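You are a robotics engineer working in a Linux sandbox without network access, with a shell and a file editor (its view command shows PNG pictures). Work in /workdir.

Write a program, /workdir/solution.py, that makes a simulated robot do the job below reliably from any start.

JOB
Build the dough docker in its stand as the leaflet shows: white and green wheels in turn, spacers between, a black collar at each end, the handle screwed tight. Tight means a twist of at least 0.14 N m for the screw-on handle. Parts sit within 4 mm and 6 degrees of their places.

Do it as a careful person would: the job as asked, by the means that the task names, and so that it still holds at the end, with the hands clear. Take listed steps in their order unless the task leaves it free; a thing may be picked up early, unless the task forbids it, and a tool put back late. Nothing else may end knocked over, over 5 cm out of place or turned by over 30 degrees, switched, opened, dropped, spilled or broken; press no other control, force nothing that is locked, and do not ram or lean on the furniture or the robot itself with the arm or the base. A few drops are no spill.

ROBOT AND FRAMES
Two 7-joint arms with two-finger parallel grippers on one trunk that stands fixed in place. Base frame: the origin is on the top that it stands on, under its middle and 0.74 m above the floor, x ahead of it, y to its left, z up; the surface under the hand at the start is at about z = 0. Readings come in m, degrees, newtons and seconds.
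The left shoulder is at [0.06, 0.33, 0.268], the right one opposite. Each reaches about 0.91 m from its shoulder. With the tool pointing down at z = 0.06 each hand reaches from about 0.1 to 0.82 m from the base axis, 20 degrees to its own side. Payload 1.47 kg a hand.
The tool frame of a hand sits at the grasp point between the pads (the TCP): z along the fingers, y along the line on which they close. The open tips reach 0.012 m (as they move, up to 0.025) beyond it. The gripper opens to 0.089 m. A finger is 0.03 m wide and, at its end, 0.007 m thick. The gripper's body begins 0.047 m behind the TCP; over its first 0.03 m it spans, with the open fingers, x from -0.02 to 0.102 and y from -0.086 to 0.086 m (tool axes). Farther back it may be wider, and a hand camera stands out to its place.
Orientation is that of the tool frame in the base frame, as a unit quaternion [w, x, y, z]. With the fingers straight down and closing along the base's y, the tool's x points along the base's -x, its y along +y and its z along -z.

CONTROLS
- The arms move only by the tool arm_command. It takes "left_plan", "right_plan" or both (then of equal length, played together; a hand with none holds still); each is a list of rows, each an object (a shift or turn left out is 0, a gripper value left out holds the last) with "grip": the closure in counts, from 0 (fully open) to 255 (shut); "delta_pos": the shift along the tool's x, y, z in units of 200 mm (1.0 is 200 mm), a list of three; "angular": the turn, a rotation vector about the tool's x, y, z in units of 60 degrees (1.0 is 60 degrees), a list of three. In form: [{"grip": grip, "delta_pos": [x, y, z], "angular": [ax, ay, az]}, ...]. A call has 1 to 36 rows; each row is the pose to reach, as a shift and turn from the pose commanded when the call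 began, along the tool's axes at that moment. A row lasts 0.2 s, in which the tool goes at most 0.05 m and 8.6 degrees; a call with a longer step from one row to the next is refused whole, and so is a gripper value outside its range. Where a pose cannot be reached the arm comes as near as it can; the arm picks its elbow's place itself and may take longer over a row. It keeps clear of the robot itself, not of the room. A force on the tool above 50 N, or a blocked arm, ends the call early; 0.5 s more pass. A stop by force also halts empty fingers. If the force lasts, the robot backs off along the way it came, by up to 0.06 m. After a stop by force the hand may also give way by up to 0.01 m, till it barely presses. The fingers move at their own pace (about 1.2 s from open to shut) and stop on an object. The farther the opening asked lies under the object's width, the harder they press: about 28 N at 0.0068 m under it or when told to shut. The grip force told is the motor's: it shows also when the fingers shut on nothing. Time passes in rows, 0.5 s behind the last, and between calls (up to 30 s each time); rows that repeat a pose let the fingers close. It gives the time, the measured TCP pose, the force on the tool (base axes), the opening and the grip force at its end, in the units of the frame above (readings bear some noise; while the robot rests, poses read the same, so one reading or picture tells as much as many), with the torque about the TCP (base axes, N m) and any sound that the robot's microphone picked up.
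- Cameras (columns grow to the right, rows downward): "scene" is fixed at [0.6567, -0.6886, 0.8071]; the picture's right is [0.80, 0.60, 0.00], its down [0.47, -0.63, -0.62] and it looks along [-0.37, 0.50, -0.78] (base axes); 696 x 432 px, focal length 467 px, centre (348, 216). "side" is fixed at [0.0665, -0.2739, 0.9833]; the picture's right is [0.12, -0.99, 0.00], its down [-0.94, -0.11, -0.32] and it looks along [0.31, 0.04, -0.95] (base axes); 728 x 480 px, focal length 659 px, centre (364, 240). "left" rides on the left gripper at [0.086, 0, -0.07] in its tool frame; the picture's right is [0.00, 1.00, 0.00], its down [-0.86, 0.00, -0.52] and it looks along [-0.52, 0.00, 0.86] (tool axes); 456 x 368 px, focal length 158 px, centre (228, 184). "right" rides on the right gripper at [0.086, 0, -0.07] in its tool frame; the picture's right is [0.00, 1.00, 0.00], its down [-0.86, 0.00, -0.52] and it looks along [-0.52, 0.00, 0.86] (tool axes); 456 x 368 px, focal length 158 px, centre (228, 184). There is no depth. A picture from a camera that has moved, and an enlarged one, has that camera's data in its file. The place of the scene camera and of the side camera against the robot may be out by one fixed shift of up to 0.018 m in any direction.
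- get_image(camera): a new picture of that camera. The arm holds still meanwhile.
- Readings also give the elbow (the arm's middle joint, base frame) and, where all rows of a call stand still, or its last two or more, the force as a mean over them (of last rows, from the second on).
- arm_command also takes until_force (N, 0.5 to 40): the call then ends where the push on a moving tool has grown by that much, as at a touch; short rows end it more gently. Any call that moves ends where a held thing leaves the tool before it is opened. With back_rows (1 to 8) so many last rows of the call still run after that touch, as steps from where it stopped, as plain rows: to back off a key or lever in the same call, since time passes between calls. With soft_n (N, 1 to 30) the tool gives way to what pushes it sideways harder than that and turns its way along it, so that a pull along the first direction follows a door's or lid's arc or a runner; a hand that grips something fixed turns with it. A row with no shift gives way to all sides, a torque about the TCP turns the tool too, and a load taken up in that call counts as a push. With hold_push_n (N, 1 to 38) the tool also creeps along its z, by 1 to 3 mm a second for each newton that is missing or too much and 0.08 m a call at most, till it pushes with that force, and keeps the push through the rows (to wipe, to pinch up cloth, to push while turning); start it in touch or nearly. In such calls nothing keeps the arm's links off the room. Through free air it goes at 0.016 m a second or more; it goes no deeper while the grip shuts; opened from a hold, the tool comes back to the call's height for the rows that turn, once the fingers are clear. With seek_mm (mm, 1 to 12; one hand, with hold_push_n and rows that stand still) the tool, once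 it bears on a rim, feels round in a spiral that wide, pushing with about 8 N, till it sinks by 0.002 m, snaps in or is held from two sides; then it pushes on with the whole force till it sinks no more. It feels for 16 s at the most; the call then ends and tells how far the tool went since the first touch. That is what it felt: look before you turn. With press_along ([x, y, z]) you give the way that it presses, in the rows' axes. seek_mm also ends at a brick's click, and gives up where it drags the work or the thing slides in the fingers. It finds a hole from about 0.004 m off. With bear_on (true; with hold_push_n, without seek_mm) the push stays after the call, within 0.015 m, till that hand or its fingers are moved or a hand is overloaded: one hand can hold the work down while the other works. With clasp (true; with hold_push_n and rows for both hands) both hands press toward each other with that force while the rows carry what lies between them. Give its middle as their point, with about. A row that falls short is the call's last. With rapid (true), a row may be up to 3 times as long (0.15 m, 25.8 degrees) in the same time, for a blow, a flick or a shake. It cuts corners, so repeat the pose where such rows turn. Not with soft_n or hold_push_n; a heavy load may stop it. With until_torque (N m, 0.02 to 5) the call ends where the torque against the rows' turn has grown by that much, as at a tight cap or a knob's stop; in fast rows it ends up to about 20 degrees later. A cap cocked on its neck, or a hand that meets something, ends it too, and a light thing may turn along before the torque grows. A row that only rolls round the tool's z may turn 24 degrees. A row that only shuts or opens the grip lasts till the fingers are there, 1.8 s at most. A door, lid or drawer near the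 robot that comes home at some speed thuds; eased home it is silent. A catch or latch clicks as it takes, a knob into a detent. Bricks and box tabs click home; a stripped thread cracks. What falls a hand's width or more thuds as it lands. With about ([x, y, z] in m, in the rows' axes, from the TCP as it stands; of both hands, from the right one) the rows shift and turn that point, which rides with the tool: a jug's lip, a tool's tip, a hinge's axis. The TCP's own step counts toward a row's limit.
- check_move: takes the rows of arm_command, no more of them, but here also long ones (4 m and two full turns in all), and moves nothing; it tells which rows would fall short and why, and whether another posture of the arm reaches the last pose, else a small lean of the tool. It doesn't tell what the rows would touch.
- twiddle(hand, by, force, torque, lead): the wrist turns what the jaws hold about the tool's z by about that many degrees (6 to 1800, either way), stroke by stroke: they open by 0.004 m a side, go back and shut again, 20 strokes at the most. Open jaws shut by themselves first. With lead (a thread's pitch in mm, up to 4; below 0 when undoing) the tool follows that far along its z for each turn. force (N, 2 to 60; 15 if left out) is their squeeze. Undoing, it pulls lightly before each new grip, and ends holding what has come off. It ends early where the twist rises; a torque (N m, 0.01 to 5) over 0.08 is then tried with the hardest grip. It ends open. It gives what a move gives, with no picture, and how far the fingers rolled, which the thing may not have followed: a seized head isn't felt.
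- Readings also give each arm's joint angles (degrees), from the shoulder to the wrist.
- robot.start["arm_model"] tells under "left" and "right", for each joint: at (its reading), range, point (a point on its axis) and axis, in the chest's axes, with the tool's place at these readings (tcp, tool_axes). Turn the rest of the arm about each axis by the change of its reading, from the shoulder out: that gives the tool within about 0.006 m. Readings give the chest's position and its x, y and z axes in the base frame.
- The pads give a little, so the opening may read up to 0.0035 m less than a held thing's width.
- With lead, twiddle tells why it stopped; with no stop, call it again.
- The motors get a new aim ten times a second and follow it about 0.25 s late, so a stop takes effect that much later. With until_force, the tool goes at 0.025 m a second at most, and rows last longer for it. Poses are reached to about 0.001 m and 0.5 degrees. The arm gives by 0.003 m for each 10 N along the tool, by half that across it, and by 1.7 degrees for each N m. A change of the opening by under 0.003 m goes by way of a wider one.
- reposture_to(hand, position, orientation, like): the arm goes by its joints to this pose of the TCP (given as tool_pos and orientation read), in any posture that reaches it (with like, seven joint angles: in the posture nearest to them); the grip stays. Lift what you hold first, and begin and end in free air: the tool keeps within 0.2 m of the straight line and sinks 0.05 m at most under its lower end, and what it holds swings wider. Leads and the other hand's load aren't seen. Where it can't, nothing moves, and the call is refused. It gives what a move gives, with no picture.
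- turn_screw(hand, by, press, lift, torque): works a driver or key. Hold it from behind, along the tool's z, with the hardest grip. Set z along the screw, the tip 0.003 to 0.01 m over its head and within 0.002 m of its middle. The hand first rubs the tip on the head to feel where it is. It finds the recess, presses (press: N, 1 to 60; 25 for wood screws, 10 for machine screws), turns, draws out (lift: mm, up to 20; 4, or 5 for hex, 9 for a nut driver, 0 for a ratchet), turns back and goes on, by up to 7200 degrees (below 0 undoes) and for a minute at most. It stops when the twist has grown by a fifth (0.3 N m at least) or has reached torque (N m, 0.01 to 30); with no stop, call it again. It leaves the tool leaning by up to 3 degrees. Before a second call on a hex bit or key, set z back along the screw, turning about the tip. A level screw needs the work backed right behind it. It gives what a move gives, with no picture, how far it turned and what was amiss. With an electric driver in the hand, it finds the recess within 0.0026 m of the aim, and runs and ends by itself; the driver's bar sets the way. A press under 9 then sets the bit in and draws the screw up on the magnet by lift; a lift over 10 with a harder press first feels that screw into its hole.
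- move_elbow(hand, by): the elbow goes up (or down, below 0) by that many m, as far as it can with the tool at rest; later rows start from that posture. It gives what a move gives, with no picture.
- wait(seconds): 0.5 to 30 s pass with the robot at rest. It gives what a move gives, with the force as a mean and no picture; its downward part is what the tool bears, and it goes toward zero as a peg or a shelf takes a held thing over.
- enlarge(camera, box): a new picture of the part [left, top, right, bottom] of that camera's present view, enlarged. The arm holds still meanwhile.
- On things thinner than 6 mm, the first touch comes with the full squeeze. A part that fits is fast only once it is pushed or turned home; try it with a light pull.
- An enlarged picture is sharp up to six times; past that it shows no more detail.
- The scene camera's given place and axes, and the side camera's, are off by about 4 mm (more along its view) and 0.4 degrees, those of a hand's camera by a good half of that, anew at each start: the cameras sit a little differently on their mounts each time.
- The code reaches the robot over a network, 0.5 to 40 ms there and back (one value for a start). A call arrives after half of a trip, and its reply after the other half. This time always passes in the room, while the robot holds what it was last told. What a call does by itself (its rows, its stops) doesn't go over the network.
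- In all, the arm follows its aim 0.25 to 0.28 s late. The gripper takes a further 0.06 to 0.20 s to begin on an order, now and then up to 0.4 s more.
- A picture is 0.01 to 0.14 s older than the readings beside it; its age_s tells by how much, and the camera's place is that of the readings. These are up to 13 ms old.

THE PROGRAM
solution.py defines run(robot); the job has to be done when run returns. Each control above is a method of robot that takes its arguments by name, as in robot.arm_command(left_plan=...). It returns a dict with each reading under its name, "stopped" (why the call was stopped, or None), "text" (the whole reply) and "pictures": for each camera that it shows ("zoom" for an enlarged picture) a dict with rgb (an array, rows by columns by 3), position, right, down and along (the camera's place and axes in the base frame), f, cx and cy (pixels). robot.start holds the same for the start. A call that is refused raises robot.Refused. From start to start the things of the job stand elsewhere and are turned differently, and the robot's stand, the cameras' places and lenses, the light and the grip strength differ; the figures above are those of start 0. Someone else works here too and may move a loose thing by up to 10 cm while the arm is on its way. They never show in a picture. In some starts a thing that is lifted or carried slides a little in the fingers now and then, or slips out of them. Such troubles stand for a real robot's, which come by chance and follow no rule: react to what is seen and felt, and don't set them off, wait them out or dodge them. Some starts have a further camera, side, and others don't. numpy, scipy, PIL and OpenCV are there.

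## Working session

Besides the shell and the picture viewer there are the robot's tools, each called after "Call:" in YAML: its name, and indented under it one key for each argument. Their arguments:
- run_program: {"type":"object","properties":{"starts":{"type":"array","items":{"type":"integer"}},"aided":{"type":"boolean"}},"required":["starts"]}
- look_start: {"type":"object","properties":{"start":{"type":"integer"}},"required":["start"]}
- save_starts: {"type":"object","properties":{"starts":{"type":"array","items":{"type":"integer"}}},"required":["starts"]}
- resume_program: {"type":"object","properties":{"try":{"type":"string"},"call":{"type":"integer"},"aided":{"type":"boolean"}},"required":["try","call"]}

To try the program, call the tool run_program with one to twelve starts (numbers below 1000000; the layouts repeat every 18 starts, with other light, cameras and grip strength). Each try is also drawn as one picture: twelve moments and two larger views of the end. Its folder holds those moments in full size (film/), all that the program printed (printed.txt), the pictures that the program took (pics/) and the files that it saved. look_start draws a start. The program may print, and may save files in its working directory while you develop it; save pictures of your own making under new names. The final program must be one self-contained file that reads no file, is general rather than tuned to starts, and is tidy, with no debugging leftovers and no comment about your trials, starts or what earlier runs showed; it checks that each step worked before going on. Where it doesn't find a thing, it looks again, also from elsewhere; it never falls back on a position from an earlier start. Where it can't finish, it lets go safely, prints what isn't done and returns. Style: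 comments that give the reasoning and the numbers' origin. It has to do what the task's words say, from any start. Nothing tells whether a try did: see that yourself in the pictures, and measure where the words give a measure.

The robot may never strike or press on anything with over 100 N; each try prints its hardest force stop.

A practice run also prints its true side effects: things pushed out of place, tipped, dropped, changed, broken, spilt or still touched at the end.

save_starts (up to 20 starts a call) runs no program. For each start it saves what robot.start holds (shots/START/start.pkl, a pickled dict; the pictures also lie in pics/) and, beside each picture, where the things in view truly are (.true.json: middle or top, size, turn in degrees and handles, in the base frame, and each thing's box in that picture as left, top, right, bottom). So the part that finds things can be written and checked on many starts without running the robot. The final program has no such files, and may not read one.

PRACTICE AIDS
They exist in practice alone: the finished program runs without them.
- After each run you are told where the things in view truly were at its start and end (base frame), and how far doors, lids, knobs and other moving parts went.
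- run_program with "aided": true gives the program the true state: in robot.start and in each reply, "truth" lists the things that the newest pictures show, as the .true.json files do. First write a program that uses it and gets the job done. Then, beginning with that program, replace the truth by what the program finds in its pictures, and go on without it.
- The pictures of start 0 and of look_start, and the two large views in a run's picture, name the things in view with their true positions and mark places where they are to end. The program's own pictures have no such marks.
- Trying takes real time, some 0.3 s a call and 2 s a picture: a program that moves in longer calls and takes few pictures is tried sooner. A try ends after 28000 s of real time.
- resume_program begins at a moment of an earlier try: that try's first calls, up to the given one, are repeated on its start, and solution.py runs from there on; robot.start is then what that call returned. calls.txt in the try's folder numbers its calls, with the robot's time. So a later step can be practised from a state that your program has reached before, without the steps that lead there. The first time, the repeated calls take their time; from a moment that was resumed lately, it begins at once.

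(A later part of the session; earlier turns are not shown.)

```bash
cd /workdir; cat src/f_job.py
```

```text
# ---------------------------------------------------------------- the job

ORDER = ["collar", "white"] + ["spacer", "green", "spacer", "white"] * 3 + ["collar"]       # from the leaflet
PITCH = 0.00125                          # of an 8 mm thread
HANDLE_SEAT_Z = 0.2265                   # the handle's foot when it is screwed home
SEATED = 0.33                            # N m: over twice the 0.14 asked, and past the 0.23 of the thread's last degrees


def upright_frame(arm):
    """Level axes whose y runs along the line on which the fingers close."""
    return Rotation.from_euler("z", arm.yaw, degrees=True).as_matrix()


def measure(pic, part, frame, reach, depth=0.0, tilt=0.0):
    """Fit a part's outline near its supposed place: (top, spin, axis, agreement)."""
    yaw = bearing(frame[:, 0])
    options = {"frame": frame, "tilt": tilt}
    if part.kind == "handle":
        facing = bearing((pic["position"] - part.top) @ frame)
        known = part.spin is not None
        top, spin, axis, score = fit(pic, part.top, ferrule_outline(), handle_outline(),
                                     facing + (wrap(part.spin - yaw - facing, 90) if known else 0),
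                                     reach, depth, 4 if known else 44, **options)
        return top, spin + yaw, axis, score
    outline = ring_outline(part.kind)
    top, spin, axis, score = fit(pic, part.top, outline, reach=reach, depth=depth, **options)
    if part.pitch:
        top, spin, axis, score = fit(pic, top, outline, pin_outline(part.kind), 0.0, 0.001, min(depth, 0.003),
                                     part.pitch / 2, **options)
    return top, spin + yaw, axis, score


def height_on_axle(pic, tip, top):
    """Where the line of sight through a fitted point passes the axle."""
    view = top - pic["position"]
    return top[2] + (tip - top)[:2] @ view[:2] / (view[:2] @ view[:2]) * view[2]


def holds(arm, part):
    """The pads give by up to 3.5 mm, and two pins a side make a wheel 1.5 mm narrower."""
    return -0.005 < arm.read("opening") - part.width < 0.003


class Job:
    def __init__(self, robot):
        self.robot = robot
        readings = dict(robot.start)
        self.arms = [Arm(robot, name, readings) for name in ("left", "right")]
        self.bench = Bench(self.arms)
        self.boards = []
        self.working = self.held = None                          # the arm at work and the part in its hand
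        self.aim = self.origin = None                            # (arm, TCP, axes): under way; of the last pick
        self.failed = []                                         # aims that came to nothing
        self.to_do = ORDER + ["handle"]

    # ------------------------------------------------------------ getting about and looking

    def park(self, arm, work):
        """Fold an arm up, and turn it so that neither hand nor elbow points at the work or the pole."""
        def room(azimuth):
            hand, elbow = arm.shoulder + 0.16 * heading(azimuth), arm.shoulder - 0.13 * heading(azimuth)
            gaps = [np.linalg.norm(end - place[:2]) for end in (hand, elbow) for place in work]
            return min(*gaps, np.linalg.norm(hand - (-0.14, 0)) + 0.15) - abs(azimuth) / 4000

        arm.rise(HOVER_Z)
        if not arm.parked:
            arm.fly(arm.fold(arm.azimuth(arm.pos)))
            arm.parked = True
        for azimuth in sorted(range(-165, 166, 15), key=room, reverse=True):
            if abs(azimuth - arm.azimuth(arm.pos)) < 5 or arm.reposture(*arm.fold(azimuth)):
                break

    def use(self, arm, work):
        """Clear the other arm out of the way of these places, and get this one ready."""
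        if arm is not self.working or arm is not self.arms[0]:
            self.park(*(other for other in self.arms if other is not arm), work)
        self.working = arm
        if arm.parked:
            arm.fly(arm.fold(arm.azimuth(np.mean([place[:2] for place in work], 0))))
            arm.parked = False
        arm.rise(HOVER_Z)
        if arm.tip is None and self.bench.stand is not None:
            self.hover(arm, self.bench.stand, 0.42)
            arm.cast = colour_cast(arm.look(at(self.bench.stand, 0), 0.42))
            self.calibrate(arm)

    def hover(self, arm, xy, z, yaws=range(0, 360, 30)):
        """Go over a point, or as near to that as the arm comes freely."""
        places = [xy] + [xy + far * heading(a) for far in (0.07, 0.14) for a in range(0, 360, 45)]
        ranked = self.bench.rank(arm, [(at(p, z), tool_axes(yaw)) for p in places for yaw in yaws], 0.089)
        ranked.sort(key=lambda option: 3 * np.linalg.norm(option[1][:2] - xy) - option[0])
        arm.rise(HOVER_Z)
        arm.fly(*(option[1:] for option in ranked))

    def take_stock(self, arm, middle, half):
        """Look at a square of the bench and put what is there in place of what was thought to be."""
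        bench = self.bench
        pic = arm.look(at(middle, 0.03), 1.3 * half + 0.02)

        def behind(part, xy, radius, top):
            sights = np.linspace(part.top, pic["position"], 120)
            return ((np.linalg.norm(sights[:, :2] - xy[:2], axis=1) < radius) & (sights[:, 2] < top)).any()

        def hidden(part):
            return behind(part, bench.stand, 0.035, bench.stack_z + 0.02)

        def covered(part):
            corners = plan_grid(part.top, 0.035, part.top[2], 0.035)
            return np.abs(part.top[:2] - middle[:2]).max() < half - 0.015 and sample(pic, corners)[1].all()

        def plausible(part):
            offset = part.top[:2] - bench.stand
            return (part.score > 0.5 and not hidden(part) and np.linalg.norm(part.top[:2]) > 0.07
                    and (bench.leaflet is None or offset @ bench.back < bench.leaflet))

        fresh = [Part("handle", top, score) for top, score in spot_handles(pic, middle, half, PEG_Z)]
        for kind, (_, _, thick, _) in RINGS.items():
            fresh += [Part(kind, top, score) for top, score in spot_rings(pic, kind, middle, half, PEG_Z + thick)]
        fresh = list(filter(plausible, fresh))
        # Spacers and handle are both reddish wood: where one patch passes for both, the better match stands.
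        for handle in [part for part in fresh if part.kind == "handle"]:
            rivals = [part for part in fresh if part.kind == "spacer" and behind(part, handle.top, 0.02, handle.top[2])]
            losers = [handle] if any(rival.score > handle.score for rival in rivals) else rivals
            fresh = [part for part in fresh if part not in losers]
        kept = [part for part in bench.parts if hidden(part) or not covered(part)]
        bench.parts = fresh + [old for old in kept if not any(
            new.kind == old.kind and np.linalg.norm(new.top - old.top) < 0.025 for new in fresh)]
        return pic

    def search_boards(self):
        """The first pictures should show both boards; if not, fold the arms out of the view and look round."""
        pictures = list(self.robot.start["pictures"].values())
        for azimuth in (0, 60, -60, None):
            self.boards = find_boards(pictures)
            if len(self.boards) == 2:
                return
            if azimuth is None:
                raise Trouble("the two boards of parts were not found")
            for arm in self.arms:
                arm.rise(HOVER_Z)
                arm.fly(arm.fold(azimuth), arm.fold(arm.azimuth(arm.pos)))
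                arm.parked = True
            pictures += [self.robot.get_image(camera=name)["pictures"][name] for name in ("scene", "left", "right")]

    def survey(self):
        """Find the boards, then the stand between them, the leaflet behind it and the parts."""
        bench = self.bench
        self.search_boards()
        middle = np.mean(self.boards, 0)
        self.arms.sort(key=lambda arm: arm.radius(middle))
        arm = self.arms[0]
        back = heading(bearing(self.boards[0] - self.boards[1]) + 90)
        back *= np.sign(back @ (middle - arm.shoulder))
        self.use(arm, self.boards)
        for aside in (0, -40, 40):
            self.hover(arm, middle + 0.05 * back, 0.42, [bearing(-back) + aside])
            pic = arm.look(at(middle, 0), 0.42)
            arm.cast = pic["cast"] = colour_cast(pic)
            stand = spot_stand(pic, middle, 0.15)
            if stand is not None:
                bench.stand = stand[0]
                bench.back = max(map(heading, stand[1] + 90 * np.arange(4)), key=lambda way: way @ back)
                bench.leaflet = spot_leaflet(pic, bench.stand, bench.back)
                if bench.leaflet is not None:
                    break
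        if bench.stand is None:
            raise Trouble("the stand was not found")
        self.calibrate(arm)
        for board in self.boards:
            self.hover(arm, board, HOVER_Z)
            self.take_stock(arm, board, 0.17)

    def calibrate(self, arm):
        """See the axle's tip from several sides: that gives its place and the camera's true one on the hand."""
        bench, views = self.bench, []
        guess = at(bench.stand, TIP_Z)

        def misses(x):
            return np.concatenate([np.cross(at(x, TIP_Z) - camera - axes @ x[2:], way) for camera, axes, way in views])

        for roll in (100, 260, 180, 60, 300):
            axes = tool_axes(arm.azimuth(guess) + roll)
            tcps = [guess - axes @ (x, 0, 0.038) for x in (-0.02, 0.035)]
            tcps = [tcp for _, tcp, _ in bench.rank(arm, [(tcp, axes) for tcp in tcps], 0.089)]
            if not tcps or not arm.reposture(at(tcps[0], HOVER_Z), axes):
                continue
            for tcp in tcps:
                arm.line(tcp, axes)
                pic = arm.look(guess - (0, 0, 0.008), 0.035)
                point, _, _, score = fit(pic, guess, tip_outline(), reach=0.012)
                if score > 0.2:
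                    views.append((pic["position"], arm.axes, unit(point - pic["position"])))
            arm.rise(HOVER_Z)
            if len(views) >= 4:
                x = least_squares(lambda x: np.r_[misses(x), 0.02 * x[2:]] / 0.0003, np.r_[guess[:2], 0, 0, 0],
                                  loss="cauchy", x_scale=0.001).x
                if (np.linalg.norm(misses(x).reshape(-1, 3), axis=1) < 0.0005).sum() >= 4:
                    arm.tip, arm.camera_shift = at(x, TIP_Z), x[2:]
                    bench.stand = x[:2]
                    return
        raise Trouble("the axle's tip could not be measured")

    # ------------------------------------------------------------ picking a part up

    def failures(self, part):
        return sum(np.linalg.norm(part.top[:2] - tcp[:2]) < 0.025 for _, tcp, _ in self.failed)

    def candidates(self, kind):
        """Clearly seen parts first, and of those the nearest to the axle, while the stack is still low."""
        return sorted((part for part in self.bench.parts if part.kind == kind),
                      key=lambda part: np.linalg.norm(part.top[:2] - self.bench.stand)
                      + max(0.8 - part.score, 0) + 0.2 * self.failures(part))

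    def choose(self, kind):
        """A part and a grip for it. If none is known, look over the boards again and then all round the stand."""
        bench = self.bench
        around = [bench.stand + 0.22 * heading(bearing(bench.back) + a) for a in (180, 120, 240, 60, 300)]
        for place in [None] + self.boards + around:
            if place is not None:
                self.use(self.arms[0], self.boards)
                self.hover(self.working, place, HOVER_Z)
                self.take_stock(self.working, place, 0.2)
            for part in self.candidates(kind):
                if self.plan(part, self.arms):
                    return part
        raise Trouble(f"no {kind} was found within reach")

    def cost(self, arm, tcp, axes):
        """Changing arms, turning the hand and repeating a failure all count against a pose."""
        repeats = sum(arm is other and np.linalg.norm((tcp - place)[:2]) < 0.025 and angle_between(axes, way) < 20
                      for other, place, way in self.failed)
        return 0.8 * (arm is not self.arms[0]) + angle_between(arm.axes, axes) / 1000 + 0.5 * repeats

    def plan(self, part, arms):
        """Aim at the best grip, if there is one, of an arm that also reaches the axle."""
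        options = []
        for arm in arms:
            axle = at(self.bench.stand, HOVER_Z)
            if arm is self.arms[0] or arm.postures([axle], [tool_axes(arm.azimuth(axle) + 180)])[2][0]:
                options += [(merit - self.cost(arm, tcp, axes), arm, tcp, axes)
                            for merit, tcp, axes in self.bench.grips(arm, part)]
        self.aim = max(options, key=lambda option: option[0])[1:] if options else None
        return self.aim is not None

    def pick(self, kind):
        """Find a part again from right above it and from close by, grip it and lift it."""
        bench = self.bench
        part = self.choose(kind)
        arm, tcp, axes = self.aim
        self.use(arm, self.boards if arm is self.arms[0] else [part.top, bench.stand])
        arm.fly((at(tcp, HOVER_Z), axes))
        arm.open_to(part.opening)
        pic = self.take_stock(arm, part.top, 0.13)
        near = [p for p in bench.parts if p.kind == kind and np.linalg.norm(p.top - part.top) < 0.025]
        if not near:
            raise Trouble(f"the {kind} is no longer where it was")
        part = max(near, key=lambda p: p.score)
        part.top, part.spin, _, _ = measure(pic, part, np.eye(3), 0.01)
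        if not self.plan(part, [arm]):
            raise Trouble(f"there is no room for the hand at the {kind}")
        _, tcp, axes = self.aim
        if angle_between(arm.axes, axes) > 20:
            arm.fly((at(tcp, HOVER_Z), axes))
        if not arm.can_reach(tcp, axes):
            raise Trouble(f"the {kind} is out of reach")
        above = UP * (0.05 if kind == "handle" else 0.035)
        if not (arm.line(at(tcp, 0.135), axes) and arm.line(tcp + above, axes, until_force=8)):
            raise Trouble(f"the hand met something on its way down to the {kind}")

        # The part may rest on its peg, on a board or on the table: only one of these fits its size in the picture.
        sight_line = (part.top - pic["position"]) / (part.top - pic["position"])[2]
        pic = arm.look(part.top - (0, 0, 0.4 * part.height), 0.03 + 0.5 * max(part.width, part.height))
        rests = [Part(kind, part.top + sight_line * (z - PEG_Z), spin=part.spin) for z in (PEG_Z, BOARD_Z, 0)]
        part.top, part.spin, _, score = max((measure(pic, rest, np.eye(3), 0.005) for rest in rests),
                                            key=lambda found: found[3])
        if score < 0.35:
            raise Trouble(f"the {kind} is no longer where it was")
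        yaw = min(part.yaws(), key=lambda y: abs(wrap(y - arm.yaw))) if part.pitch else arm.yaw
        axes = tool_axes(yaw, round(arm.lean, -1))
        tcp = part.grasp(axes)
        arm.settle(tcp + above, axes, 0.0012)
        if not arm.line(tcp, axes, until_force=8):
            raise Trouble(f"a finger met something beside the {kind}")
        arm.settle(tcp, axes, 0.0015)
        arm.command([{"grip": 255}])
        self.check_hold(arm, part)
        bench.parts.remove(part)
        part.top = arm.axes.T @ (part.top - arm.pos)             # from here on in tool axes
        self.held, self.origin, self.aim = part, (arm, tcp, axes), None
        arm.line(arm.pos + 0.025 * UP, pace=0.0125)              # slowly, till it is off its peg
        arm.rise(HOVER_Z)
        self.check_hold(arm, part)

    def check_hold(self, arm, part):
        if not holds(arm, part):
            raise Trouble(f"the {part.kind} is not in the hand")

    # ------------------------------------------------------------ putting it on the axle

    def carry_to_axle(self, arm, part):
        """Bring a held part over the tip and see how it sits in the hand. Gives axes that hold it straight."""
        bench = self.bench
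        in_line = bearing(bench.back) + 90                       # the leaflet has a pin of each wheel this way
        if part.kind == "handle":
            yaws = [arm.azimuth(arm.tip) + 180]
        else:
            yaws = Part(part.kind, None, spin=in_line).yaws()
        over = arm.tip + (0, 0, part.height + 0.01)
        frames = [tool_axes(yaw, arm.lean) for yaw in yaws]
        ranked = bench.rank(arm, [(over - axes @ part.top, axes) for axes in frames], part.width)
        ranked.sort(key=lambda option: self.cost(arm, *option[1:]) - option[0])
        arm.fly(*((at(tcp, HOVER_Z), axes) for _, tcp, axes in ranked))
        self.aim = (arm, arm.pos, arm.axes)
        self.check_hold(arm, part)
        seen = Part(part.kind, arm.pos + arm.axes @ part.top, spin=arm.yaw)
        pic = arm.look(seen.top - (0, 0, 0.15 * part.height), 0.02 + 0.5 * max(part.width, part.height))
        top, spin, axis, score = measure(pic, seen, upright_frame(arm), 0.008, depth=0.012, tilt=8)
        if score < 0.36:                                         # it may have slid far
            top, spin, axis, score = measure(pic, seen, upright_frame(arm), 0.016, depth=0.018, tilt=32)
        if score < 0.25:
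            raise Trouble(f"the {part.kind} was not seen in the hand")
        part.top = arm.axes.T @ (top - arm.pos)
        tilt = np.degrees(np.arcsin(axis[:2] @ heading(arm.yaw)))
        turn = wrap(in_line - spin, part.pitch) if part.kind in ("white", "green") else 0
        return tool_axes(arm.yaw + turn, arm.lean + (tilt if abs(tilt) > 2.5 else 0))

    def enter(self, arm, part, depth):
        """Lower a held part slowly on to the axle's tip; if it lands on its rim, feel for the hole."""
        def sunk():
            return TIP_Z - (arm.pos + arm.axes @ part.top)[2] + part.height

        axes = self.carry_to_axle(arm, part)
        start = arm.tip + (0, 0, part.height + 0.004) - axes @ part.top
        arm.line(start + 0.002 * UP, axes)
        arm.settle(start, axes)
        if not arm.line(start - (0.004 + depth) * UP, axes, pace=0.0025, until_force=4) and sunk() < 0.0035:
            arm.command([{}], hold_push_n=8, seek_mm=5, press_along=(-arm.axes[2]).tolist())
        self.check_hold(arm, part)
        if sunk() < 0.0025:
            raise Trouble(f"the {part.kind} did not go on the axle")
        return start, axes

    def thread(self, arm, part):
        """Lead a ring down the axle as far as the palm or the stack allows, and let it slide home."""
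        bench = self.bench
        start, axes = self.enter(arm, part, 0.006)
        hang = max(finger_length(part.width) * -axes[2, 2] + 0.015 * abs(axes[2, 0]), start[2] - TIP_Z - 0.004)
        palm = TIP_Z - (0.042 + (arm.tip - start)[:2] @ axes[:2, 2]) / -axes[2, 2]     # the palm is 0.047 back
        arm.line(at(start, max(bench.stack_z + hang + 0.002, palm)), axes, until_force=8)
        if holds(arm, part) and (arm.pos + arm.axes @ part.top)[2] > TIP_Z - 0.002:
            raise Trouble(f"the {part.kind} sticks on the axle's tip")
        arm.open_to(part.opening)

    def start_thread(self, arm, part):
        """A quarter turn as the handle was picked up starts the thread; after that it stays on by itself."""
        self.enter(arm, part, 0.011)
        arm.swing(arm.tip, -90, until_torque=0.1)
        if arm.line(arm.pos + 0.005 * UP, pace=0.001, until_force=4):
            raise Trouble("the handle comes off at a light pull")
        self.check_hold(arm, part)
        arm.open_to(0.044)

    def find_on_axle(self, kind):
        """The part as it sits on the stack or on the thread, or None. Looks from here, then from three sides."""
        arm, part = self.working, Part(kind, None)
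        if kind == "handle":
            expected = at(arm.tip, HANDLE_SEAT_Z + part.height + 0.003)
            arm.rise(OVER_HANDLE_Z)
        else:
            expected = at(arm.tip, self.bench.stack_z + part.height)
        for roll in (None, 120, 240, 180):
            if roll is not None:
                z, yaw = max(arm.pos[2], HOVER_Z), arm.azimuth(arm.tip) + roll
                aside = max(0.45 * (z - CAMERA[2] - expected[2]) - CAMERA[0], 0)
                self.hover(arm, arm.tip[:2] - aside * heading(yaw), z, [yaw])
            view = arm.pos + arm.axes @ CAMERA - expected
            if not 0.35 * view[2] < np.linalg.norm(view[:2]) < 2 * view[2]:     # too steep a view shows no heights
                continue
            if kind == "handle":
                pic = arm.look(expected - (0, 0, 0.5 * part.height), 0.06)
                top, part.spin, _, score = measure(pic, Part(kind, expected), np.eye(3), 0.008)
                part.top = at(arm.tip, height_on_axle(pic, arm.tip, top))
                if score > 0.35 and np.linalg.norm(np.cross(part.top - top, unit(view))) < 0.003:
                    return part
            else:                                                # one place lower, it would fit 2 to 8 mm off
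                pic = arm.look(expected, 0.05)
                part.top, _, _, score = fit(pic, expected, ring_outline(kind, threaded=True), reach=0.004)
                if score > 0.27 and np.linalg.norm(part.top - expected) < 0.002:
                    return part
        return None

    def tighten(self, arm, handle):
        """Run the handle down in half turns till it stiffens, then ease it on to its seat."""
        z = handle.top[2] - 0.02
        yaw = min(handle.yaws(), key=lambda yaw: abs(wrap(yaw - arm.azimuth(arm.tip) - 270)))
        arm.open_to(0.044)
        arm.fly((at(arm.tip, OVER_HANDLE_Z), tool_axes(yaw)))
        if not arm.line(at(arm.tip, z), tool_axes(yaw), until_force=8):
            raise Trouble("a finger met the handle")
        for _ in range(24):
            arm.settle(at(arm.tip, z), tool_axes(arm.yaw), 0.0012)
            arm.command([{"grip": 255}])
            self.check_hold(arm, handle)
            z -= PITCH / 2
            if not arm.roll(-180, 24, until_torque=0.08):
                for _ in range(16):                              # such a stop turns the hand back by up to 15 degrees
                    arm.command([{"angular": [0, 0, 2 / 60]}] * 2)
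                    if arm.read("torque")[2] > SEATED:
                        arm.open_to(0.06)
                        return
            arm.open_to(0.044)
            arm.roll(90 + 90 * round(wrap(arm.azimuth(arm.tip) + 180 - arm.yaw) / 90), 24)
        raise Trouble("the handle does not get tight")

    # ------------------------------------------------------------ the whole

    def back_off(self):
        """Keep what is still held, let go of anything else, and go up."""
        arm = self.working
        if self.aim is not None:
            self.failed.append(self.aim)
        self.aim = None
        if self.held is not None and not holds(arm, self.held):
            self.held = None
        if self.held is None and arm.read("finger_force") > 5:
            arm.open_to(max(arm.read("opening") + 0.018, 0.04))
        arm.rise(HOVER_Z)

    def fit_part(self, kind):
        """Pick up a part and fit it; after a mishap, look again and have another go."""
        lifted = let_go = False
        for _ in range(10):
            try:
                if not lifted:
                    self.pick(kind)
                    lifted = True
                if self.held is not None:
                    (self.start_thread if kind == "handle" else self.thread)(self.working, self.held)
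                    self.held, self.aim, let_go = None, None, True
                part = self.find_on_axle(kind)                   # one that slipped out may have landed there too
                if part is None:
                    lifted = let_go                              # let go on the axle, it can't be elsewhere
                    raise Trouble(f"the {kind} is not seen on the axle")
                if kind == "handle":
                    self.tighten(self.working, part)
                    part = self.find_on_axle(kind)
                    if part is None or abs(part.top[2] - part.height - HANDLE_SEAT_Z) > 0.003:
                        raise Trouble("the handle is not down on its seat")
                else:
                    self.bench.stack_z += part.height
                    self.working.rise(HOVER_Z)
                return
            except (Trouble, self.robot.Refused) as trouble:
                print(f"Trying again: {trouble}.")
                self.back_off()
        raise Trouble(f"the {kind} could not be fitted")

    def build(self):
        self.survey()
        while self.to_do:
            self.fit_part(self.to_do[0])
            self.to_do.pop(0)

    def withdraw(self):
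        """Set down what is still held, where it came from if the arm gets there, and lift the hand clear."""
        arm = self.working
        if self.held is not None:
            _, tcp, axes = self.origin
            with suppress(Trouble):
                arm.fly((at(tcp, HOVER_Z), axes))
                arm.settle(at(tcp, 0.15), axes)
            arm.line(at(arm.pos, tcp[2] - PEG_Z), until_force=4)
            arm.open_to(self.held.opening)
        if arm is not None:
            arm.rise(0.4)


def run(robot):
    job = Job(robot)
    try:
        job.build()
    except (Trouble, robot.Refused) as trouble:
        print(f"Not done: {trouble}. Still to be fitted: {', '.join(job.to_do)}.")
    job.withdraw()
```

```bash
cd /workdir; cat src/c_find.py src/d_fit.py
```

```text
# ---------------------------------------------------------------- finding things in plan views

# Sizes measured in enlarged pictures: outer radius, radius of the solid disc, thickness, pins.
RINGS = {"collar": (0.015, 0.015, 0.010, 0), "spacer": (0.011, 0.011, 0.009, 0),
         "white": (0.0275, 0.018, 0.010, 16), "green": (0.0275, 0.018, 0.010, 10)}
BORE, CHAMFER = 0.0055, 0.0008
BOARD_Z, PEG_Z = 0.012, 0.020            # a board's top; where a part rests on its peg
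HANDLE_LENGTH, HANDLE_HALF, FERRULE = 0.075, 0.012, 0.0145
WOOD = (0.34, 0.43)                      # the boards' chroma above that of the table


def colour_cast(pic):
    """A camera's cast, from the boards' wood, as the chroma that the table has in it."""
    red, yellow, _ = chroma(pic["rgb"].astype(float))
    wood = (yellow > 0.27) & (red > 0.1) & (red < 0.45)
    if wood.sum() < 200:
        return np.zeros(2)
    return np.array([np.median(red[wood]), np.median(yellow[wood])]) - WOOD


def ramp(x, low, high):
    return np.clip((x - low) / (high - low), 0, 1)


def daylight(pic):
    """The table's log brightness in a picture; each picture has an exposure of its own."""
    red, yellow, light = chroma(pic["rgb"][::4, ::4].astype(float))
    red, yellow = red - pic["cast"][0], yellow - pic["cast"][1]
    wood = np.hypot(red - WOOD[0], yellow - WOOD[1]) < 0.08
    table = (np.hypot(red, yellow) < 0.06) & (light > 4.2)
    levels = np.r_[light[wood] + 0.19, light[table]]
    return np.median(levels) if len(levels) > 30 else 5.0


def likeness(pic, rgb, kind):
    """From 0 to 1: how much colours look like a material. The bounds lie halfway to the look-alikes."""
    red, yellow, light = chroma(rgb)
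    red, yellow = red - pic["cast"][0], yellow - pic["cast"][1]
    light = light - pic.setdefault("daylight", daylight(pic))
    if kind == "green":
        return ramp(yellow - red, 0.3, 0.55) * ramp(-red, -0.15, 0.05)
    if kind == "spacer":
        return ramp(red, 0.42, 0.50)
    if kind == "handle":
        return ramp(red - 0.35 * yellow, 0.225, 0.275)
    if kind == "collar":
        return ramp(-light, 0.3, 0.5) * ramp(-np.abs(yellow), -0.3, -0.2)
    if kind == "white":
        warm = np.maximum(ramp(red + yellow, 0.08, 0.16), ramp(rgb.min(-1), 225, 240))      # glare has no hue
        return ramp(light, -0.1, 0.1) * ramp(-yellow, -0.3, -0.2) * warm
    return ramp(-np.hypot(red, yellow), -0.14, -0.08) * ramp(light, -0.6, -0.4)      # the table


def peaks(score, grid, least, apart, most=8):
    score, found = score.copy(), []
    while len(found) < most and score.max() > least:
        i = np.unravel_index(score.argmax(), score.shape)
        found.append((grid[i], float(score[i])))
        score[np.linalg.norm(grid - grid[i], axis=-1) < apart] = 0
    return found


def spot_rings(pic, kind, middle, half, z):
    """Rings of a kind that lie flat, as (middle of the top face if that is at z, score)."""
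    outer, disc, _, pins = RINGS[kind]
    step = 0.001
    grid = plan_grid(middle, half + 0.045, z, step)
    rgb, seen = sample(pic, grid)
    like = likeness(pic, rgb, kind) * seen
    body = ring_mean(like, BORE + 0.0015, disc - 0.001, step)
    around = ring_mean(like + ~seen, outer + 0.003, outer + 0.009, step)
    score = body - 1.3 * around
    if pins:
        score -= 0.5 * ring_mean(like, 0, BORE - 0.002, step) + ramp(-ring_mean(like, 0.02, 0.025, step), -0.2, 0)
    score[np.abs(grid - at(middle, z)).max(-1) > half] = 0
    return peaks(score, grid, 0.4, 1.6 * outer)


def spot_handles(pic, middle, half, foot_z):
    """Upright handles, as (middle of the top face, score): the wood's colour fills every level of one."""
    step, levels = 0.001, []
    for height in np.linspace(FERRULE, HANDLE_LENGTH, 5):
        grid = plan_grid(middle, half + 0.03, foot_z + height, step)
        rgb, seen = sample(pic, grid)
        like = likeness(pic, rgb, "handle") * seen
        levels.append(ring_mean(like, 0, HANDLE_HALF, step))
    around = ring_mean(like + ~seen, 0.019, 0.026, step)
    score = 0.5 * (np.min(levels, 0) + np.mean(levels, 0)) - around
    score[np.abs(grid - at(middle, grid[0, 0, 2])).max(-1) > half] = 0
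    return peaks(score, grid, 0.4, 0.05)


def spot_stand(pic, middle, half):
    """The stand's dark plate, 0.087 m square with a bright bolt 0.05 m out toward each corner: (middle, yaw)."""
    step = 0.001
    grid = plan_grid(middle, half + 0.08, 0.006, step)
    rgb, seen = sample(pic, grid)
    dark = likeness(pic, rgb, "collar") * seen
    score = ring_mean(dark, 0.02, 0.042, step) - 1.5 * ring_mean(dark + ~seen, 0.064, 0.075, step)
    light = chroma(rgb)[2]
    bolts = np.clip(ring_mean(light, 0, 0.0025, step) - ring_mean(light, 0.005, 0.008, step), 0, 0.4)
    best = (0.12, None)
    for point, _ in peaks(score, grid, 0.4, 0.06, 3):
        i, j = np.round((point - grid[0, 0])[:2] / step).astype(int)
        if min(i, j, len(grid) - 1 - i, len(grid) - 1 - j) < 64:
            continue
        for yaw in np.arange(0, 90, 1.0):
            corners = [np.round(50.3 * heading(yaw + 45 + 90 * k)).astype(int) for k in range(4)]
            windows = [bolts[i + a - 12:i + a + 13, j + b - 12:j + b + 13] for a, b in corners]
            three = np.sort(windows, 0)[1:].mean(0)          # the axle may hide one bolt
            if three.max() > best[0]:
                shift = np.array(np.unravel_index(three.argmax(), three.shape)) - 12
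                best = (three.max(), (point[:2] + shift * step, yaw))
    return best[1]


def spot_leaflet(pic, stand, back):
    """How far behind the stand the leaflet's foot runs, where the table gives way to paper."""
    depths, along = np.arange(0.1, 0.34, 0.002), np.arange(-0.14, 0.14, 0.004)
    xy = stand + depths[:, None, None] * back + along[None, :, None] * np.array([-back[1], back[0]])
    rgb, seen = sample(pic, np.dstack([xy, np.full(xy.shape[:2], 0.003)]))
    paper = (likeness(pic, rgb, "white") * seen).mean(1)
    rise = [paper[i:i + 12].mean() - paper[i - 8:i].mean() for i in range(8, len(depths) - 12)]
    return depths[8 + np.argmax(rise)] if max(rise) > 0.3 else None


# ---------------------------------------------------------------- exact places, by fitting outlines to edges
# An outline is an array of short strokes (from, to) in a thing's own frame: the origin is the
# middle of its top face and x points to the camera, which decides what edges are in view.

def arc(radius, z, first, last, count):
    ring = np.array([at(radius * heading(a), z) for a in np.linspace(first, last, count + 1)])
    return np.stack([ring[:-1], ring[1:]], 1)


def edge(a, b, count):
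    line = np.linspace(a, b, count + 1)
    return np.stack([line[:-1], line[1:]], 1)


def turned(points, degrees):
    return points @ Rotation.from_euler("z", degrees, degrees=True).as_matrix().T


def ring_outline(kind, threaded=False):
    """The round edges of a ring; on the axle, the shaft hides those of the far side."""
    _, disc, thick, pins = RINGS[kind]
    strokes = [arc(BORE, -CHAMFER, 0, 360, 36), arc(BORE + CHAMFER, 0, 120, 240, 8)]
    if pins:                                                     # a wheel's chamfer shows as one line
        strokes += [arc(disc - CHAMFER / 2, -CHAMFER / 2, 0, 360, 60)]
    else:
        strokes += [arc(disc, -CHAMFER, 0, 360, 60), arc(disc - CHAMFER, 0, -60, 60, 12),
                    arc(disc, CHAMFER - thick, -70, 70, 28)]
    strokes = np.concatenate(strokes)
    hidden = (strokes[:, 0, 0] < 0) & (np.abs(strokes[:, 0, 1]) < BORE + 0.001)
    return strokes[~hidden] if threaded else strokes


def pin_outline(kind):
    """The top edges of a wheel's pins, one of them along x. A pin narrows from 6.3 to 2.4 mm."""
    outer, disc, _, pins = RINGS[kind]
    root, tip = np.array([disc + 0.002, 0.0027, -0.001]), np.array([outer - 0.0008, 0.0013, -0.001])
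    mirror = np.array([1, -1, 1])
    pin = np.concatenate([edge(root, tip, 2), edge(root * mirror, tip * mirror, 2), edge(tip, tip * mirror, 1)])
    return np.concatenate([turned(pin, 360 * k / pins) for k in range(pins)])


def tip_outline():
    """The axle's end: a 6 mm face, a chamfer, 8 mm of thread's width and the 10 mm shaft."""
    strokes = [arc(0.0029, 0, 0, 360, 40)]
    for side in (-1, 1):
        strokes += [edge([0, side * 0.004, -0.002], [0, side * 0.004, -0.012], 8),
                    edge([0, side * 0.005, -0.018], [0, side * 0.005, -0.04], 8)]
    return np.concatenate(strokes)


def handle_outline():
    """The edges of the handle that show when one of its flats faces along x."""
    half, flat = HANDLE_HALF, HANDLE_HALF - 0.0028                # its corners are cut by 2.8 mm
    low = FERRULE - HANDLE_LENGTH
    side = np.concatenate([edge([half, -flat, -CHAMFER], [half, flat, -CHAMFER], 6),
                           edge([half, flat, -CHAMFER], [flat, half, -CHAMFER], 1)])
    strokes = [turned(side, 90 * k) for k in range(4)] + [edge([half, -flat, low], [half, flat, low], 10)]
    for x, y in ((half, flat), (half, -flat), (flat, half), (flat, -half)):
        strokes.append(edge([x, y, -0.003], [x, y, low + 0.002], 10))
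    return np.concatenate(strokes)


def ferrule_outline():
    return arc(0.011, 0.0004 - HANDLE_LENGTH, -50, 50, 14)


def edge_map(pic, blur):
    """Each pixel's edge as a vector at twice its normal's angle, of length near 1 on any clear edge."""
    if ("edges", blur) not in pic:
        log = np.log(pic["rgb"].astype(np.float32) + 10)
        layers = np.dstack([log.mean(-1), 2 * (log[..., 0] - log[..., 1]), log[..., 1] - log[..., 2]])
        layers = cv2.GaussianBlur(layers, (0, 0), blur) * blur * 2.5          # a step's slope is now its height
        gy, gx = np.gradient(layers, axis=(0, 1))
        double = np.dstack([(gx * gx - gy * gy).sum(-1), (2 * gx * gy).sum(-1)])
        strength = np.sqrt(np.linalg.norm(double, axis=-1)) + 1e-6
        size = 2 * int(round(1.5 * blur)) + 1
        nearby = cv2.dilate(strength, np.ones((size, size), np.uint8))
        pic["edges", blur] = double / (strength * (nearby + 0.08))[..., None]
    return pic["edges", blur]


def agreement(pic, strokes, blur):
    """From 0 to 1, for each of many placed outlines: how well it lies on the picture's edges."""
    uv = project(pic, strokes).astype(np.float32)
    middle, way = uv.mean(2), uv[:, :, 1] - uv[:, :, 0]
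    seen = cv2.remap(edge_map(pic, blur), middle[..., 0], middle[..., 1], cv2.INTER_LINEAR)
    x, y = way[..., 0], way[..., 1]
    return np.maximum((seen[..., 0] * (y * y - x * x) - seen[..., 1] * 2 * x * y) / (x * x + y * y + 1e-6), 0).mean(1)


def fit(pic, point, outline, spun=None, spin=0.0, reach=0.004, depth=0.0, turn=0.0, tilt=0.0, frame=np.eye(3)):
    """Fit an outline near a point; the strokes in spun also turn about its axis.

    It may shift by reach in the frame's xy plane, by depth along the line of sight, turn about the
    frame's z and tilt about its y (degrees). Gives (point, spin, axis, agreement).
    """
    view = point - pic["position"]
    outline = turned(outline, bearing(-view @ frame))
    scale = np.linalg.norm(view) / pic["f"]                     # m per pixel
    coarse = float(np.clip(round(0.0007 / scale), 1, 4))

    def place(p):
        where = point + p[:, :2] @ frame[:, :2].T
        where += p[:, 2:3] * (where - pic["position"]) / np.linalg.norm(view)
        return where, frame @ Rotation.from_euler("y", p[:, 4:5], degrees=True).as_matrix()

    def score(p, blur):
        where, axes = place(p)
        strokes = outline.reshape(-1, 3) @ axes.transpose(0, 2, 1)
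        if spun is not None:
            axes = axes @ Rotation.from_euler("z", spin + p[:, 3:4], degrees=True).as_matrix()
            strokes = np.concatenate([strokes, spun.reshape(-1, 3) @ axes.transpose(0, 2, 1)], 1)
        return agreement(pic, (strokes + where[:, None]).reshape(len(p), -1, 2, 3), blur)

    spans = np.array([reach, reach, depth, turn, tilt])
    steps = np.array([1.5 * coarse * scale] * 2 + [0.006, 4.0, 8.0]) * (spans > 0)

    def lattice(counts):
        return np.stack(np.meshgrid(*[np.arange(-n, n + 1) for n in counts]), -1).reshape(-1, 5) * steps

    grid = lattice(np.round(spans / np.maximum(steps, 1e-9)).astype(int))
    values = np.concatenate([score(grid[i:i + 500], coarse) for i in range(0, len(grid), 500)])
    seeds = [grid[np.where(grid[:, 2] == level, values, 0).argmax()] for level in np.unique(grid[:, 2]) if depth]
    for _ in range(3):                                           # climb from the best of each depth and the best hills
        seeds.append(grid[values.argmax()])
        values[(np.abs(grid - seeds[-1]) <= 1.01 * steps)[:, :2].all(1)] = 0
    free, found = (spans > 0).astype(int), []
    for p in np.unique(seeds, axis=0):
        for size, blur in ((0.5, coarse), (0.25, (coarse + 1) / 2), (0.25, 1.0), (0.1, 1.0)):
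            moves = lattice(free if size < 0.5 else free * (1, 1, 0, 1, 1))        # blurred edges mislead about depth
            for _ in range(5):
                near = score(p + size * moves, blur)
                p = p + size * moves[near.argmax()]
                if near.argmax() == len(moves) // 2:
                    break
        found.append((near.max(), p))
    value, p = max(found, key=lambda f: f[0])
    where, axes = place(p[None])
    return where[0], spin + p[3], axes[0][:, 2], float(value)
```

```bash
cd /workdir; cat src/e_bench.py src/z_dev.py; cat tmp/an.py
```

```text
# ---------------------------------------------------------------- what stands where, and how to get at it

SEAT_Z, TIP_Z = 0.080, 0.239             # the axle's shoulder for the first collar; its end
HOVER_Z = 0.32                           # TCP height for travel: a held handle clears the axle by 0.025 m
OVER_HANDLE_Z = 0.36                     # the fingers then clear a handle that stands on the axle
LEANS = range(-40, 31, 10)               # leaning farther toward the camera, it would see the part edge on


class Part:
    """A loose part: the middle of its top face and, if known, the bearing of a pin or a flat."""

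    def __init__(self, kind, top, score=1.0, spin=None):
        self.kind, self.top, self.score, self.spin = kind, top, score, spin
        if kind == "handle":
            self.width, self.height, self.pitch = 2 * HANDLE_HALF, HANDLE_LENGTH, 90.0
        else:
            outer, _, self.height, pins = RINGS[kind]
            self.width, self.pitch = 2 * outer, 360.0 / pins if pins else None

    @property
    def opening(self):
        return self.width + 0.018

    def yaws(self):
        """Tool yaws that put each pad on a flat of the handle or on two pins of a wheel."""
        if self.pitch is None or self.spin is None:
            return np.arange(0, 360, 15.0)
        return self.spin + np.arange(0, 360, self.pitch) + (0 if self.kind == "handle" else 90 + self.pitch / 2)

    def grasp(self, axes):
        """The TCP for a grip. The tips end 2.5 mm under a ring on its peg, or 2 mm over what it lies on."""
        if self.kind == "handle":
            return self.top - (0, 0, 0.02)
        bottom = self.top[2] - self.height
        lowest = bottom - 0.0025 if abs(bottom - PEG_Z) < 0.003 else bottom + 0.002
        lowest += 0.012 * abs(axes[2, 0])                       # a leaning finger's corner hangs lower
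        past = (self.top[2] - self.height / 2 - lowest) / -axes[2, 2]
        return self.top - (0, 0, self.height / 2) - axes[:, 2] * (finger_length(self.width) - past)


def hand_balls(opening):
    """The hand as balls (x, y, z, radius) in tool axes, after the data sheet and the scene pictures."""
    balls = [(*CAMERA, 0.021), (0.06, 0, -0.105, 0.012), (-0.058, 0, -0.10, 0.032),
             (0, 0, -0.07, 0.024), (0, 0, -0.11, 0.045), (0, 0, -0.16, 0.048), (0, 0, -0.21, 0.05)]
    for side in (-1, 1):
        y = side * opening / 2
        balls += [(x, y + side * 0.004, finger_length(opening) - 0.004, 0.005) for x in (-0.011, 0, 0.011)]
        balls += [(0, y + side * 0.008, -0.005, 0.015), (0, y + side * 0.02, -0.04, 0.02),
                  (0, side * 0.045, -0.075, 0.026)]
    return np.array(balls)


class Bench:
    """The stand, the leaflet and the loose parts as last seen, and the clearance of poses among them."""

    def __init__(self, arms):
        self.arms = arms
        self.stand = self.back = self.leaflet = None            # back: from the stand toward the leaflet
        self.stack_z = SEAT_Z
        self.parts = []

    def posts(self, arm, spare):
        """Upright obstacles as rows of (x, y, radius, top, the gap wanted)."""
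        posts = [(0, 0, 0.05, 0.06, 0.008)] + [(x, 0, 0.027, 0.11, 0.008) for x in (-0.06, 0, 0.05)]   # trunk
        posts += [(*other.shoulder, 0.06, 0.33, 0.015) if other is arm else (*other.shoulder, 0.08, 0.9, 0.03)
                  for other in self.arms]
        if self.stand is not None:
            posts += [(*self.stand, radius, top, 0.02) for radius, top in
                      ((0.005, TIP_Z), (0.028, self.stack_z), (0.035, 0.045))]
        posts += [(*part.top[:2], 0.016 if part.kind == "handle" else part.width / 2, part.top[2],
                   0.02 if part.kind == "handle" else 0.008) for part in self.parts if part is not spare]
        return np.array(posts)

    def clearance(self, arm, tcps, axes, opening, spare=None):
        """For each pose the least gap, as a share of the gap wanted and at most 1; -1 if out of reach."""
        tcps, axes = np.array(tcps), np.array(axes)
        _, joints, reached = arm.postures(tcps, axes)
        hand = hand_balls(opening)
        wrist, elbow = joints[:, 4:5], joints[:, 3:4]
        forearm = wrist + np.array([0, 0.25, 0.5, 1])[:, None] * (elbow - wrist)
        middles = np.concatenate([tcps[:, None] + hand[:, :3] @ axes.transpose(0, 2, 1), forearm], 1)
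        radii = np.r_[hand[:, 3], 0.052, 0.055, 0.055, 0.075]
        x, y, radius, top, wanted = self.posts(arm, spare).T
        aside = np.maximum(np.hypot(middles[..., :1] - x, middles[..., 1:2] - y) - radius, 0)
        gaps = [((np.hypot(aside, np.maximum(middles[..., 2:] - top, 0)) - radii[:, None]) / wanted).min(2)]
        mast = np.linalg.norm(np.cross(middles - (0, 0, 0.1), unit([-0.26, 0, 1])), axis=-1)   # it leans back
        gaps.append((mast - 0.018 - radii) / 0.03)
        if self.leaflet is not None:                             # it leans 30 degrees, up to a wall 0.15 m behind
            ahead = self.leaflet - (middles[..., :2] - self.stand) @ self.back
            gaps.append((np.minimum(0.866 * ahead + 0.5 * middles[..., 2], ahead + 0.15) - radii) / 0.025)
        return np.where(reached, np.clip(np.min(gaps, (0, 2)), -1, 1), -1)

    def rank(self, arm, poses, opening, spare=None):
        """Poses (TCP, axes) that the arm can come down to from above, as (merit, TCP, axes), the best first."""
        tcps, axes = np.array([p for p, _ in poses]), np.array([a for _, a in poses])
        above = np.array([at(p, max(p[2], HOVER_Z)) for p in tcps])
        clear = np.minimum(self.clearance(arm, tcps, axes, opening, spare),
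                           self.clearance(arm, above, axes, opening, spare))
        angles, joints, _ = arm.postures(above, axes)
        lean = np.degrees(np.arccos(np.clip(-axes[:, 2, 2], -1, 1)))
        elbow_out = np.linalg.norm(joints[:, 3, :2] - arm.shoulder, axis=1) * (angles[:, 1] < 0)
        merit = (clear - lean / np.where(axes[:, 2, 0] < 0, 70, 100) - (angles[:, 6] / 150) ** 2 * 0.2
                 - np.maximum(elbow_out - 0.19, 0) * 5)          # a wall may stand 0.25 m behind the shoulder
        return [(merit[i], tcps[i], axes[i]) for i in np.argsort(-merit) if clear[i] > 0.1]

    def grips(self, arm, part):
        leans = [0] if part.kind == "handle" else LEANS
        frames = [tool_axes(yaw, lean) for yaw in part.yaws() for lean in leans]
        return self.rank(arm, [(part.grasp(axes), axes) for axes in frames], part.opening, part)


# ---- development only
import time, pickle, copy
np.set_printoptions(precision=4, suppress=True, linewidth=200)
_calls = [0]; _pics = [0]
import builtins
_log = open('log.txt', 'w')
def print(*a):
    builtins.print(*a, file=_log, flush=True)
    if str(a[0]).startswith(('Trying', 'Not done', 'Done', 'ring height')): builtins.print(_calls[0], *a)
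_fit = fit
def fit(pic, point, *a, **k):
    t0 = time.time(); r = _fit(pic, point, *a, **k)
    print('   fit', r[0], 'd', ((r[0] - point) * 1000).round(1), 'spin %.1f' % r[1], 'tilt %.1f' % np.degrees(np.arccos(min(1, r[2][2]))), 'score %.2f' % r[3], '%.1fs' % (time.time() - t0))
    return r
_h = height_on_axle
def height_on_axle(pic, tip, top):
    z = _h(pic, tip, top); print('   ring top', z, 'expected', top[2]); return z
class _Robot:
    def __init__(s, r): s.r = r; s.start = r.start; s.Refused = r.Refused
    def __getattr__(s, n):
        def call(**k):
            try: r = getattr(s.r, n)(**k)
            except s.Refused as e: print('REFUSED', n, e); raise
            _calls[0] += 1
            h = k.get('hand') or k.get('camera') or ('left' if 'left_plan' in k else 'right')
            ex = [l for l in r['text'].split('\n') if not l.startswith(('t:', 'left_', 'right_', 'chest', 'left joints allow', 'right joints allow'))]
            if n in ('enlarge', 'get_image'): _pics[0] += 1; print(_calls[0], n, h, 'pic#%d' % _pics[0])
            elif n == 'check_move': print(_calls[0], n, r['text'][:200])
            else: print(_calls[0], n[:9], h[0], r['t'], r[h + '_tool_pos'], 'F', r[h + '_contact_force'], 'T', r[h + '_torque'][2], 'w', r[h + '_opening'], r[h + '_joint angles'] if n[0] == 'r' else '', ex or '')
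            return r
        return call
def _dump(job):
    d = {k: v for k, v in vars(job).items() if k not in ('robot', 'arms', 'bench', 'working', 'held', 'aim', 'origin', 'failed')}
    return dict(job=d, working=job.working.name, arms=[{k: v for k, v in vars(a).items() if k not in ('robot', 'readings', 'reply')} for a in job.arms],
                bench={k: v for k, v in vars(job.bench).items() if k not in ('arms', 'parts')}, parts=[vars(p) for p in job.bench.parts])
def _load(robot, st):
    def new(cls, d, **k):
        o = cls.__new__(cls); o.__dict__.update(d, **k); return o
    rd = dict(robot.start)
    arms = [new(Arm, a, robot=robot, readings=rd, reply={}) for a in st['arms']]
    bench = new(Bench, st['bench'], arms=arms, parts=[new(Part, p) for p in st['parts']])
    return new(Job, st['job'], robot=robot, arms=arms, bench=bench, held=None, aim=None, origin=None, failed=[], working=[a for a in arms if a.name == st['working']][0])
def _wrap(cls, name):
    f = getattr(cls, name)
    def g(self, *a, **k):
        print('>>', name, *[getattr(x, 'kind', getattr(x, 'name', x)) for x in a if not isinstance(x, list) and (not isinstance(x, np.ndarray) or x.size < 4)])
        if name in ('pick', 'tighten'):
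            pickle.dump(_dump(self), open('state_%d.pkl' % _calls[0], 'wb'))
        try: r = f(self, *a, **k)
        except Trouble as e: print('!! TROUBLE', name, e); raise
        if name == 'find_on_axle': print('   on axle', None if r is None else r.top)
        if name == 'calibrate': print('   tip', a[0].tip, 'shift', a[0].camera_shift * 1000)
        if name == 'take_stock': print('   stock', ' '.join('%s%.2f' % (p.kind[0], p.score) for p in self.bench.parts))
        if name == 'survey': print('   stand', self.bench.stand, self.bench.back, self.bench.leaflet)
        if name == 'plan' and r: g_ = self.aim; print('   plan', g_[0].name, g_[1], 'roll %.0f' % ((bearing(g_[2][:, 1]) - 90 - g_[0].azimuth(g_[1])) % 360), 'lean %.0f' % np.degrees(np.arcsin(-g_[2][2, 0])))
        return r
    setattr(cls, name, g)
for _n in ('survey', 'calibrate', 'take_stock', 'pick', 'plan', 'carry_to_axle', 'thread', 'enter', 'start_thread', 'find_on_axle', 'withdraw', 'search_boards', 'park', 'tighten', 'back_off'):
    if hasattr(Job, _n): _wrap(Job, _n)
_run = run
def run(robot):
    _run(_Robot(robot))
import sys,re,glob,numpy as np
def nums(s): return [float(x) for x in re.findall(r'-?\d+\.?\d*(?:e-?\d+)?',s)]
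for f in sorted(glob.glob(f'/workdir/runs/{sys.argv[1]}_*/log.txt')):
    L=open(f).read().split('\n'); big=[]; thud=0; tops=[]; low=[]; moved=[]; tight=''; F=0
    for i,l in enumerate(L):
        if l.startswith('>> carry_to_axle'):
            for m in L[i+1:i+9]:
                if m.startswith('   fit'):
                    d=nums(m.split(' d ')[1].split(']')[0]); t=float(m.split('tilt ')[1].split()[0])
                    if np.linalg.norm(d)>3.5 or t>4: big.append(f'{l.split()[-1]}{d} t{t}')
                    break
        if 'heard' in l: thud+=1
        if l.startswith('   ring top'): v=nums(l); tops.append(round((v[0]-v[1])*1000,1))
        if l.startswith('>> tighten'): tight=' '.join(m.split(' T ')[1].split()[0] for m in L[-9:-3] if ' T ' in m)
        if ' F [' in l: F=max(F,np.linalg.norm(nums(l.split(' F [')[1].split(']')[0])))
    print(f.split('/')[-2],'thud',thud,'tops',(min(tops),max(tops)) if tops else '','Fmax %.0f'%F,'T',tight,big)
```

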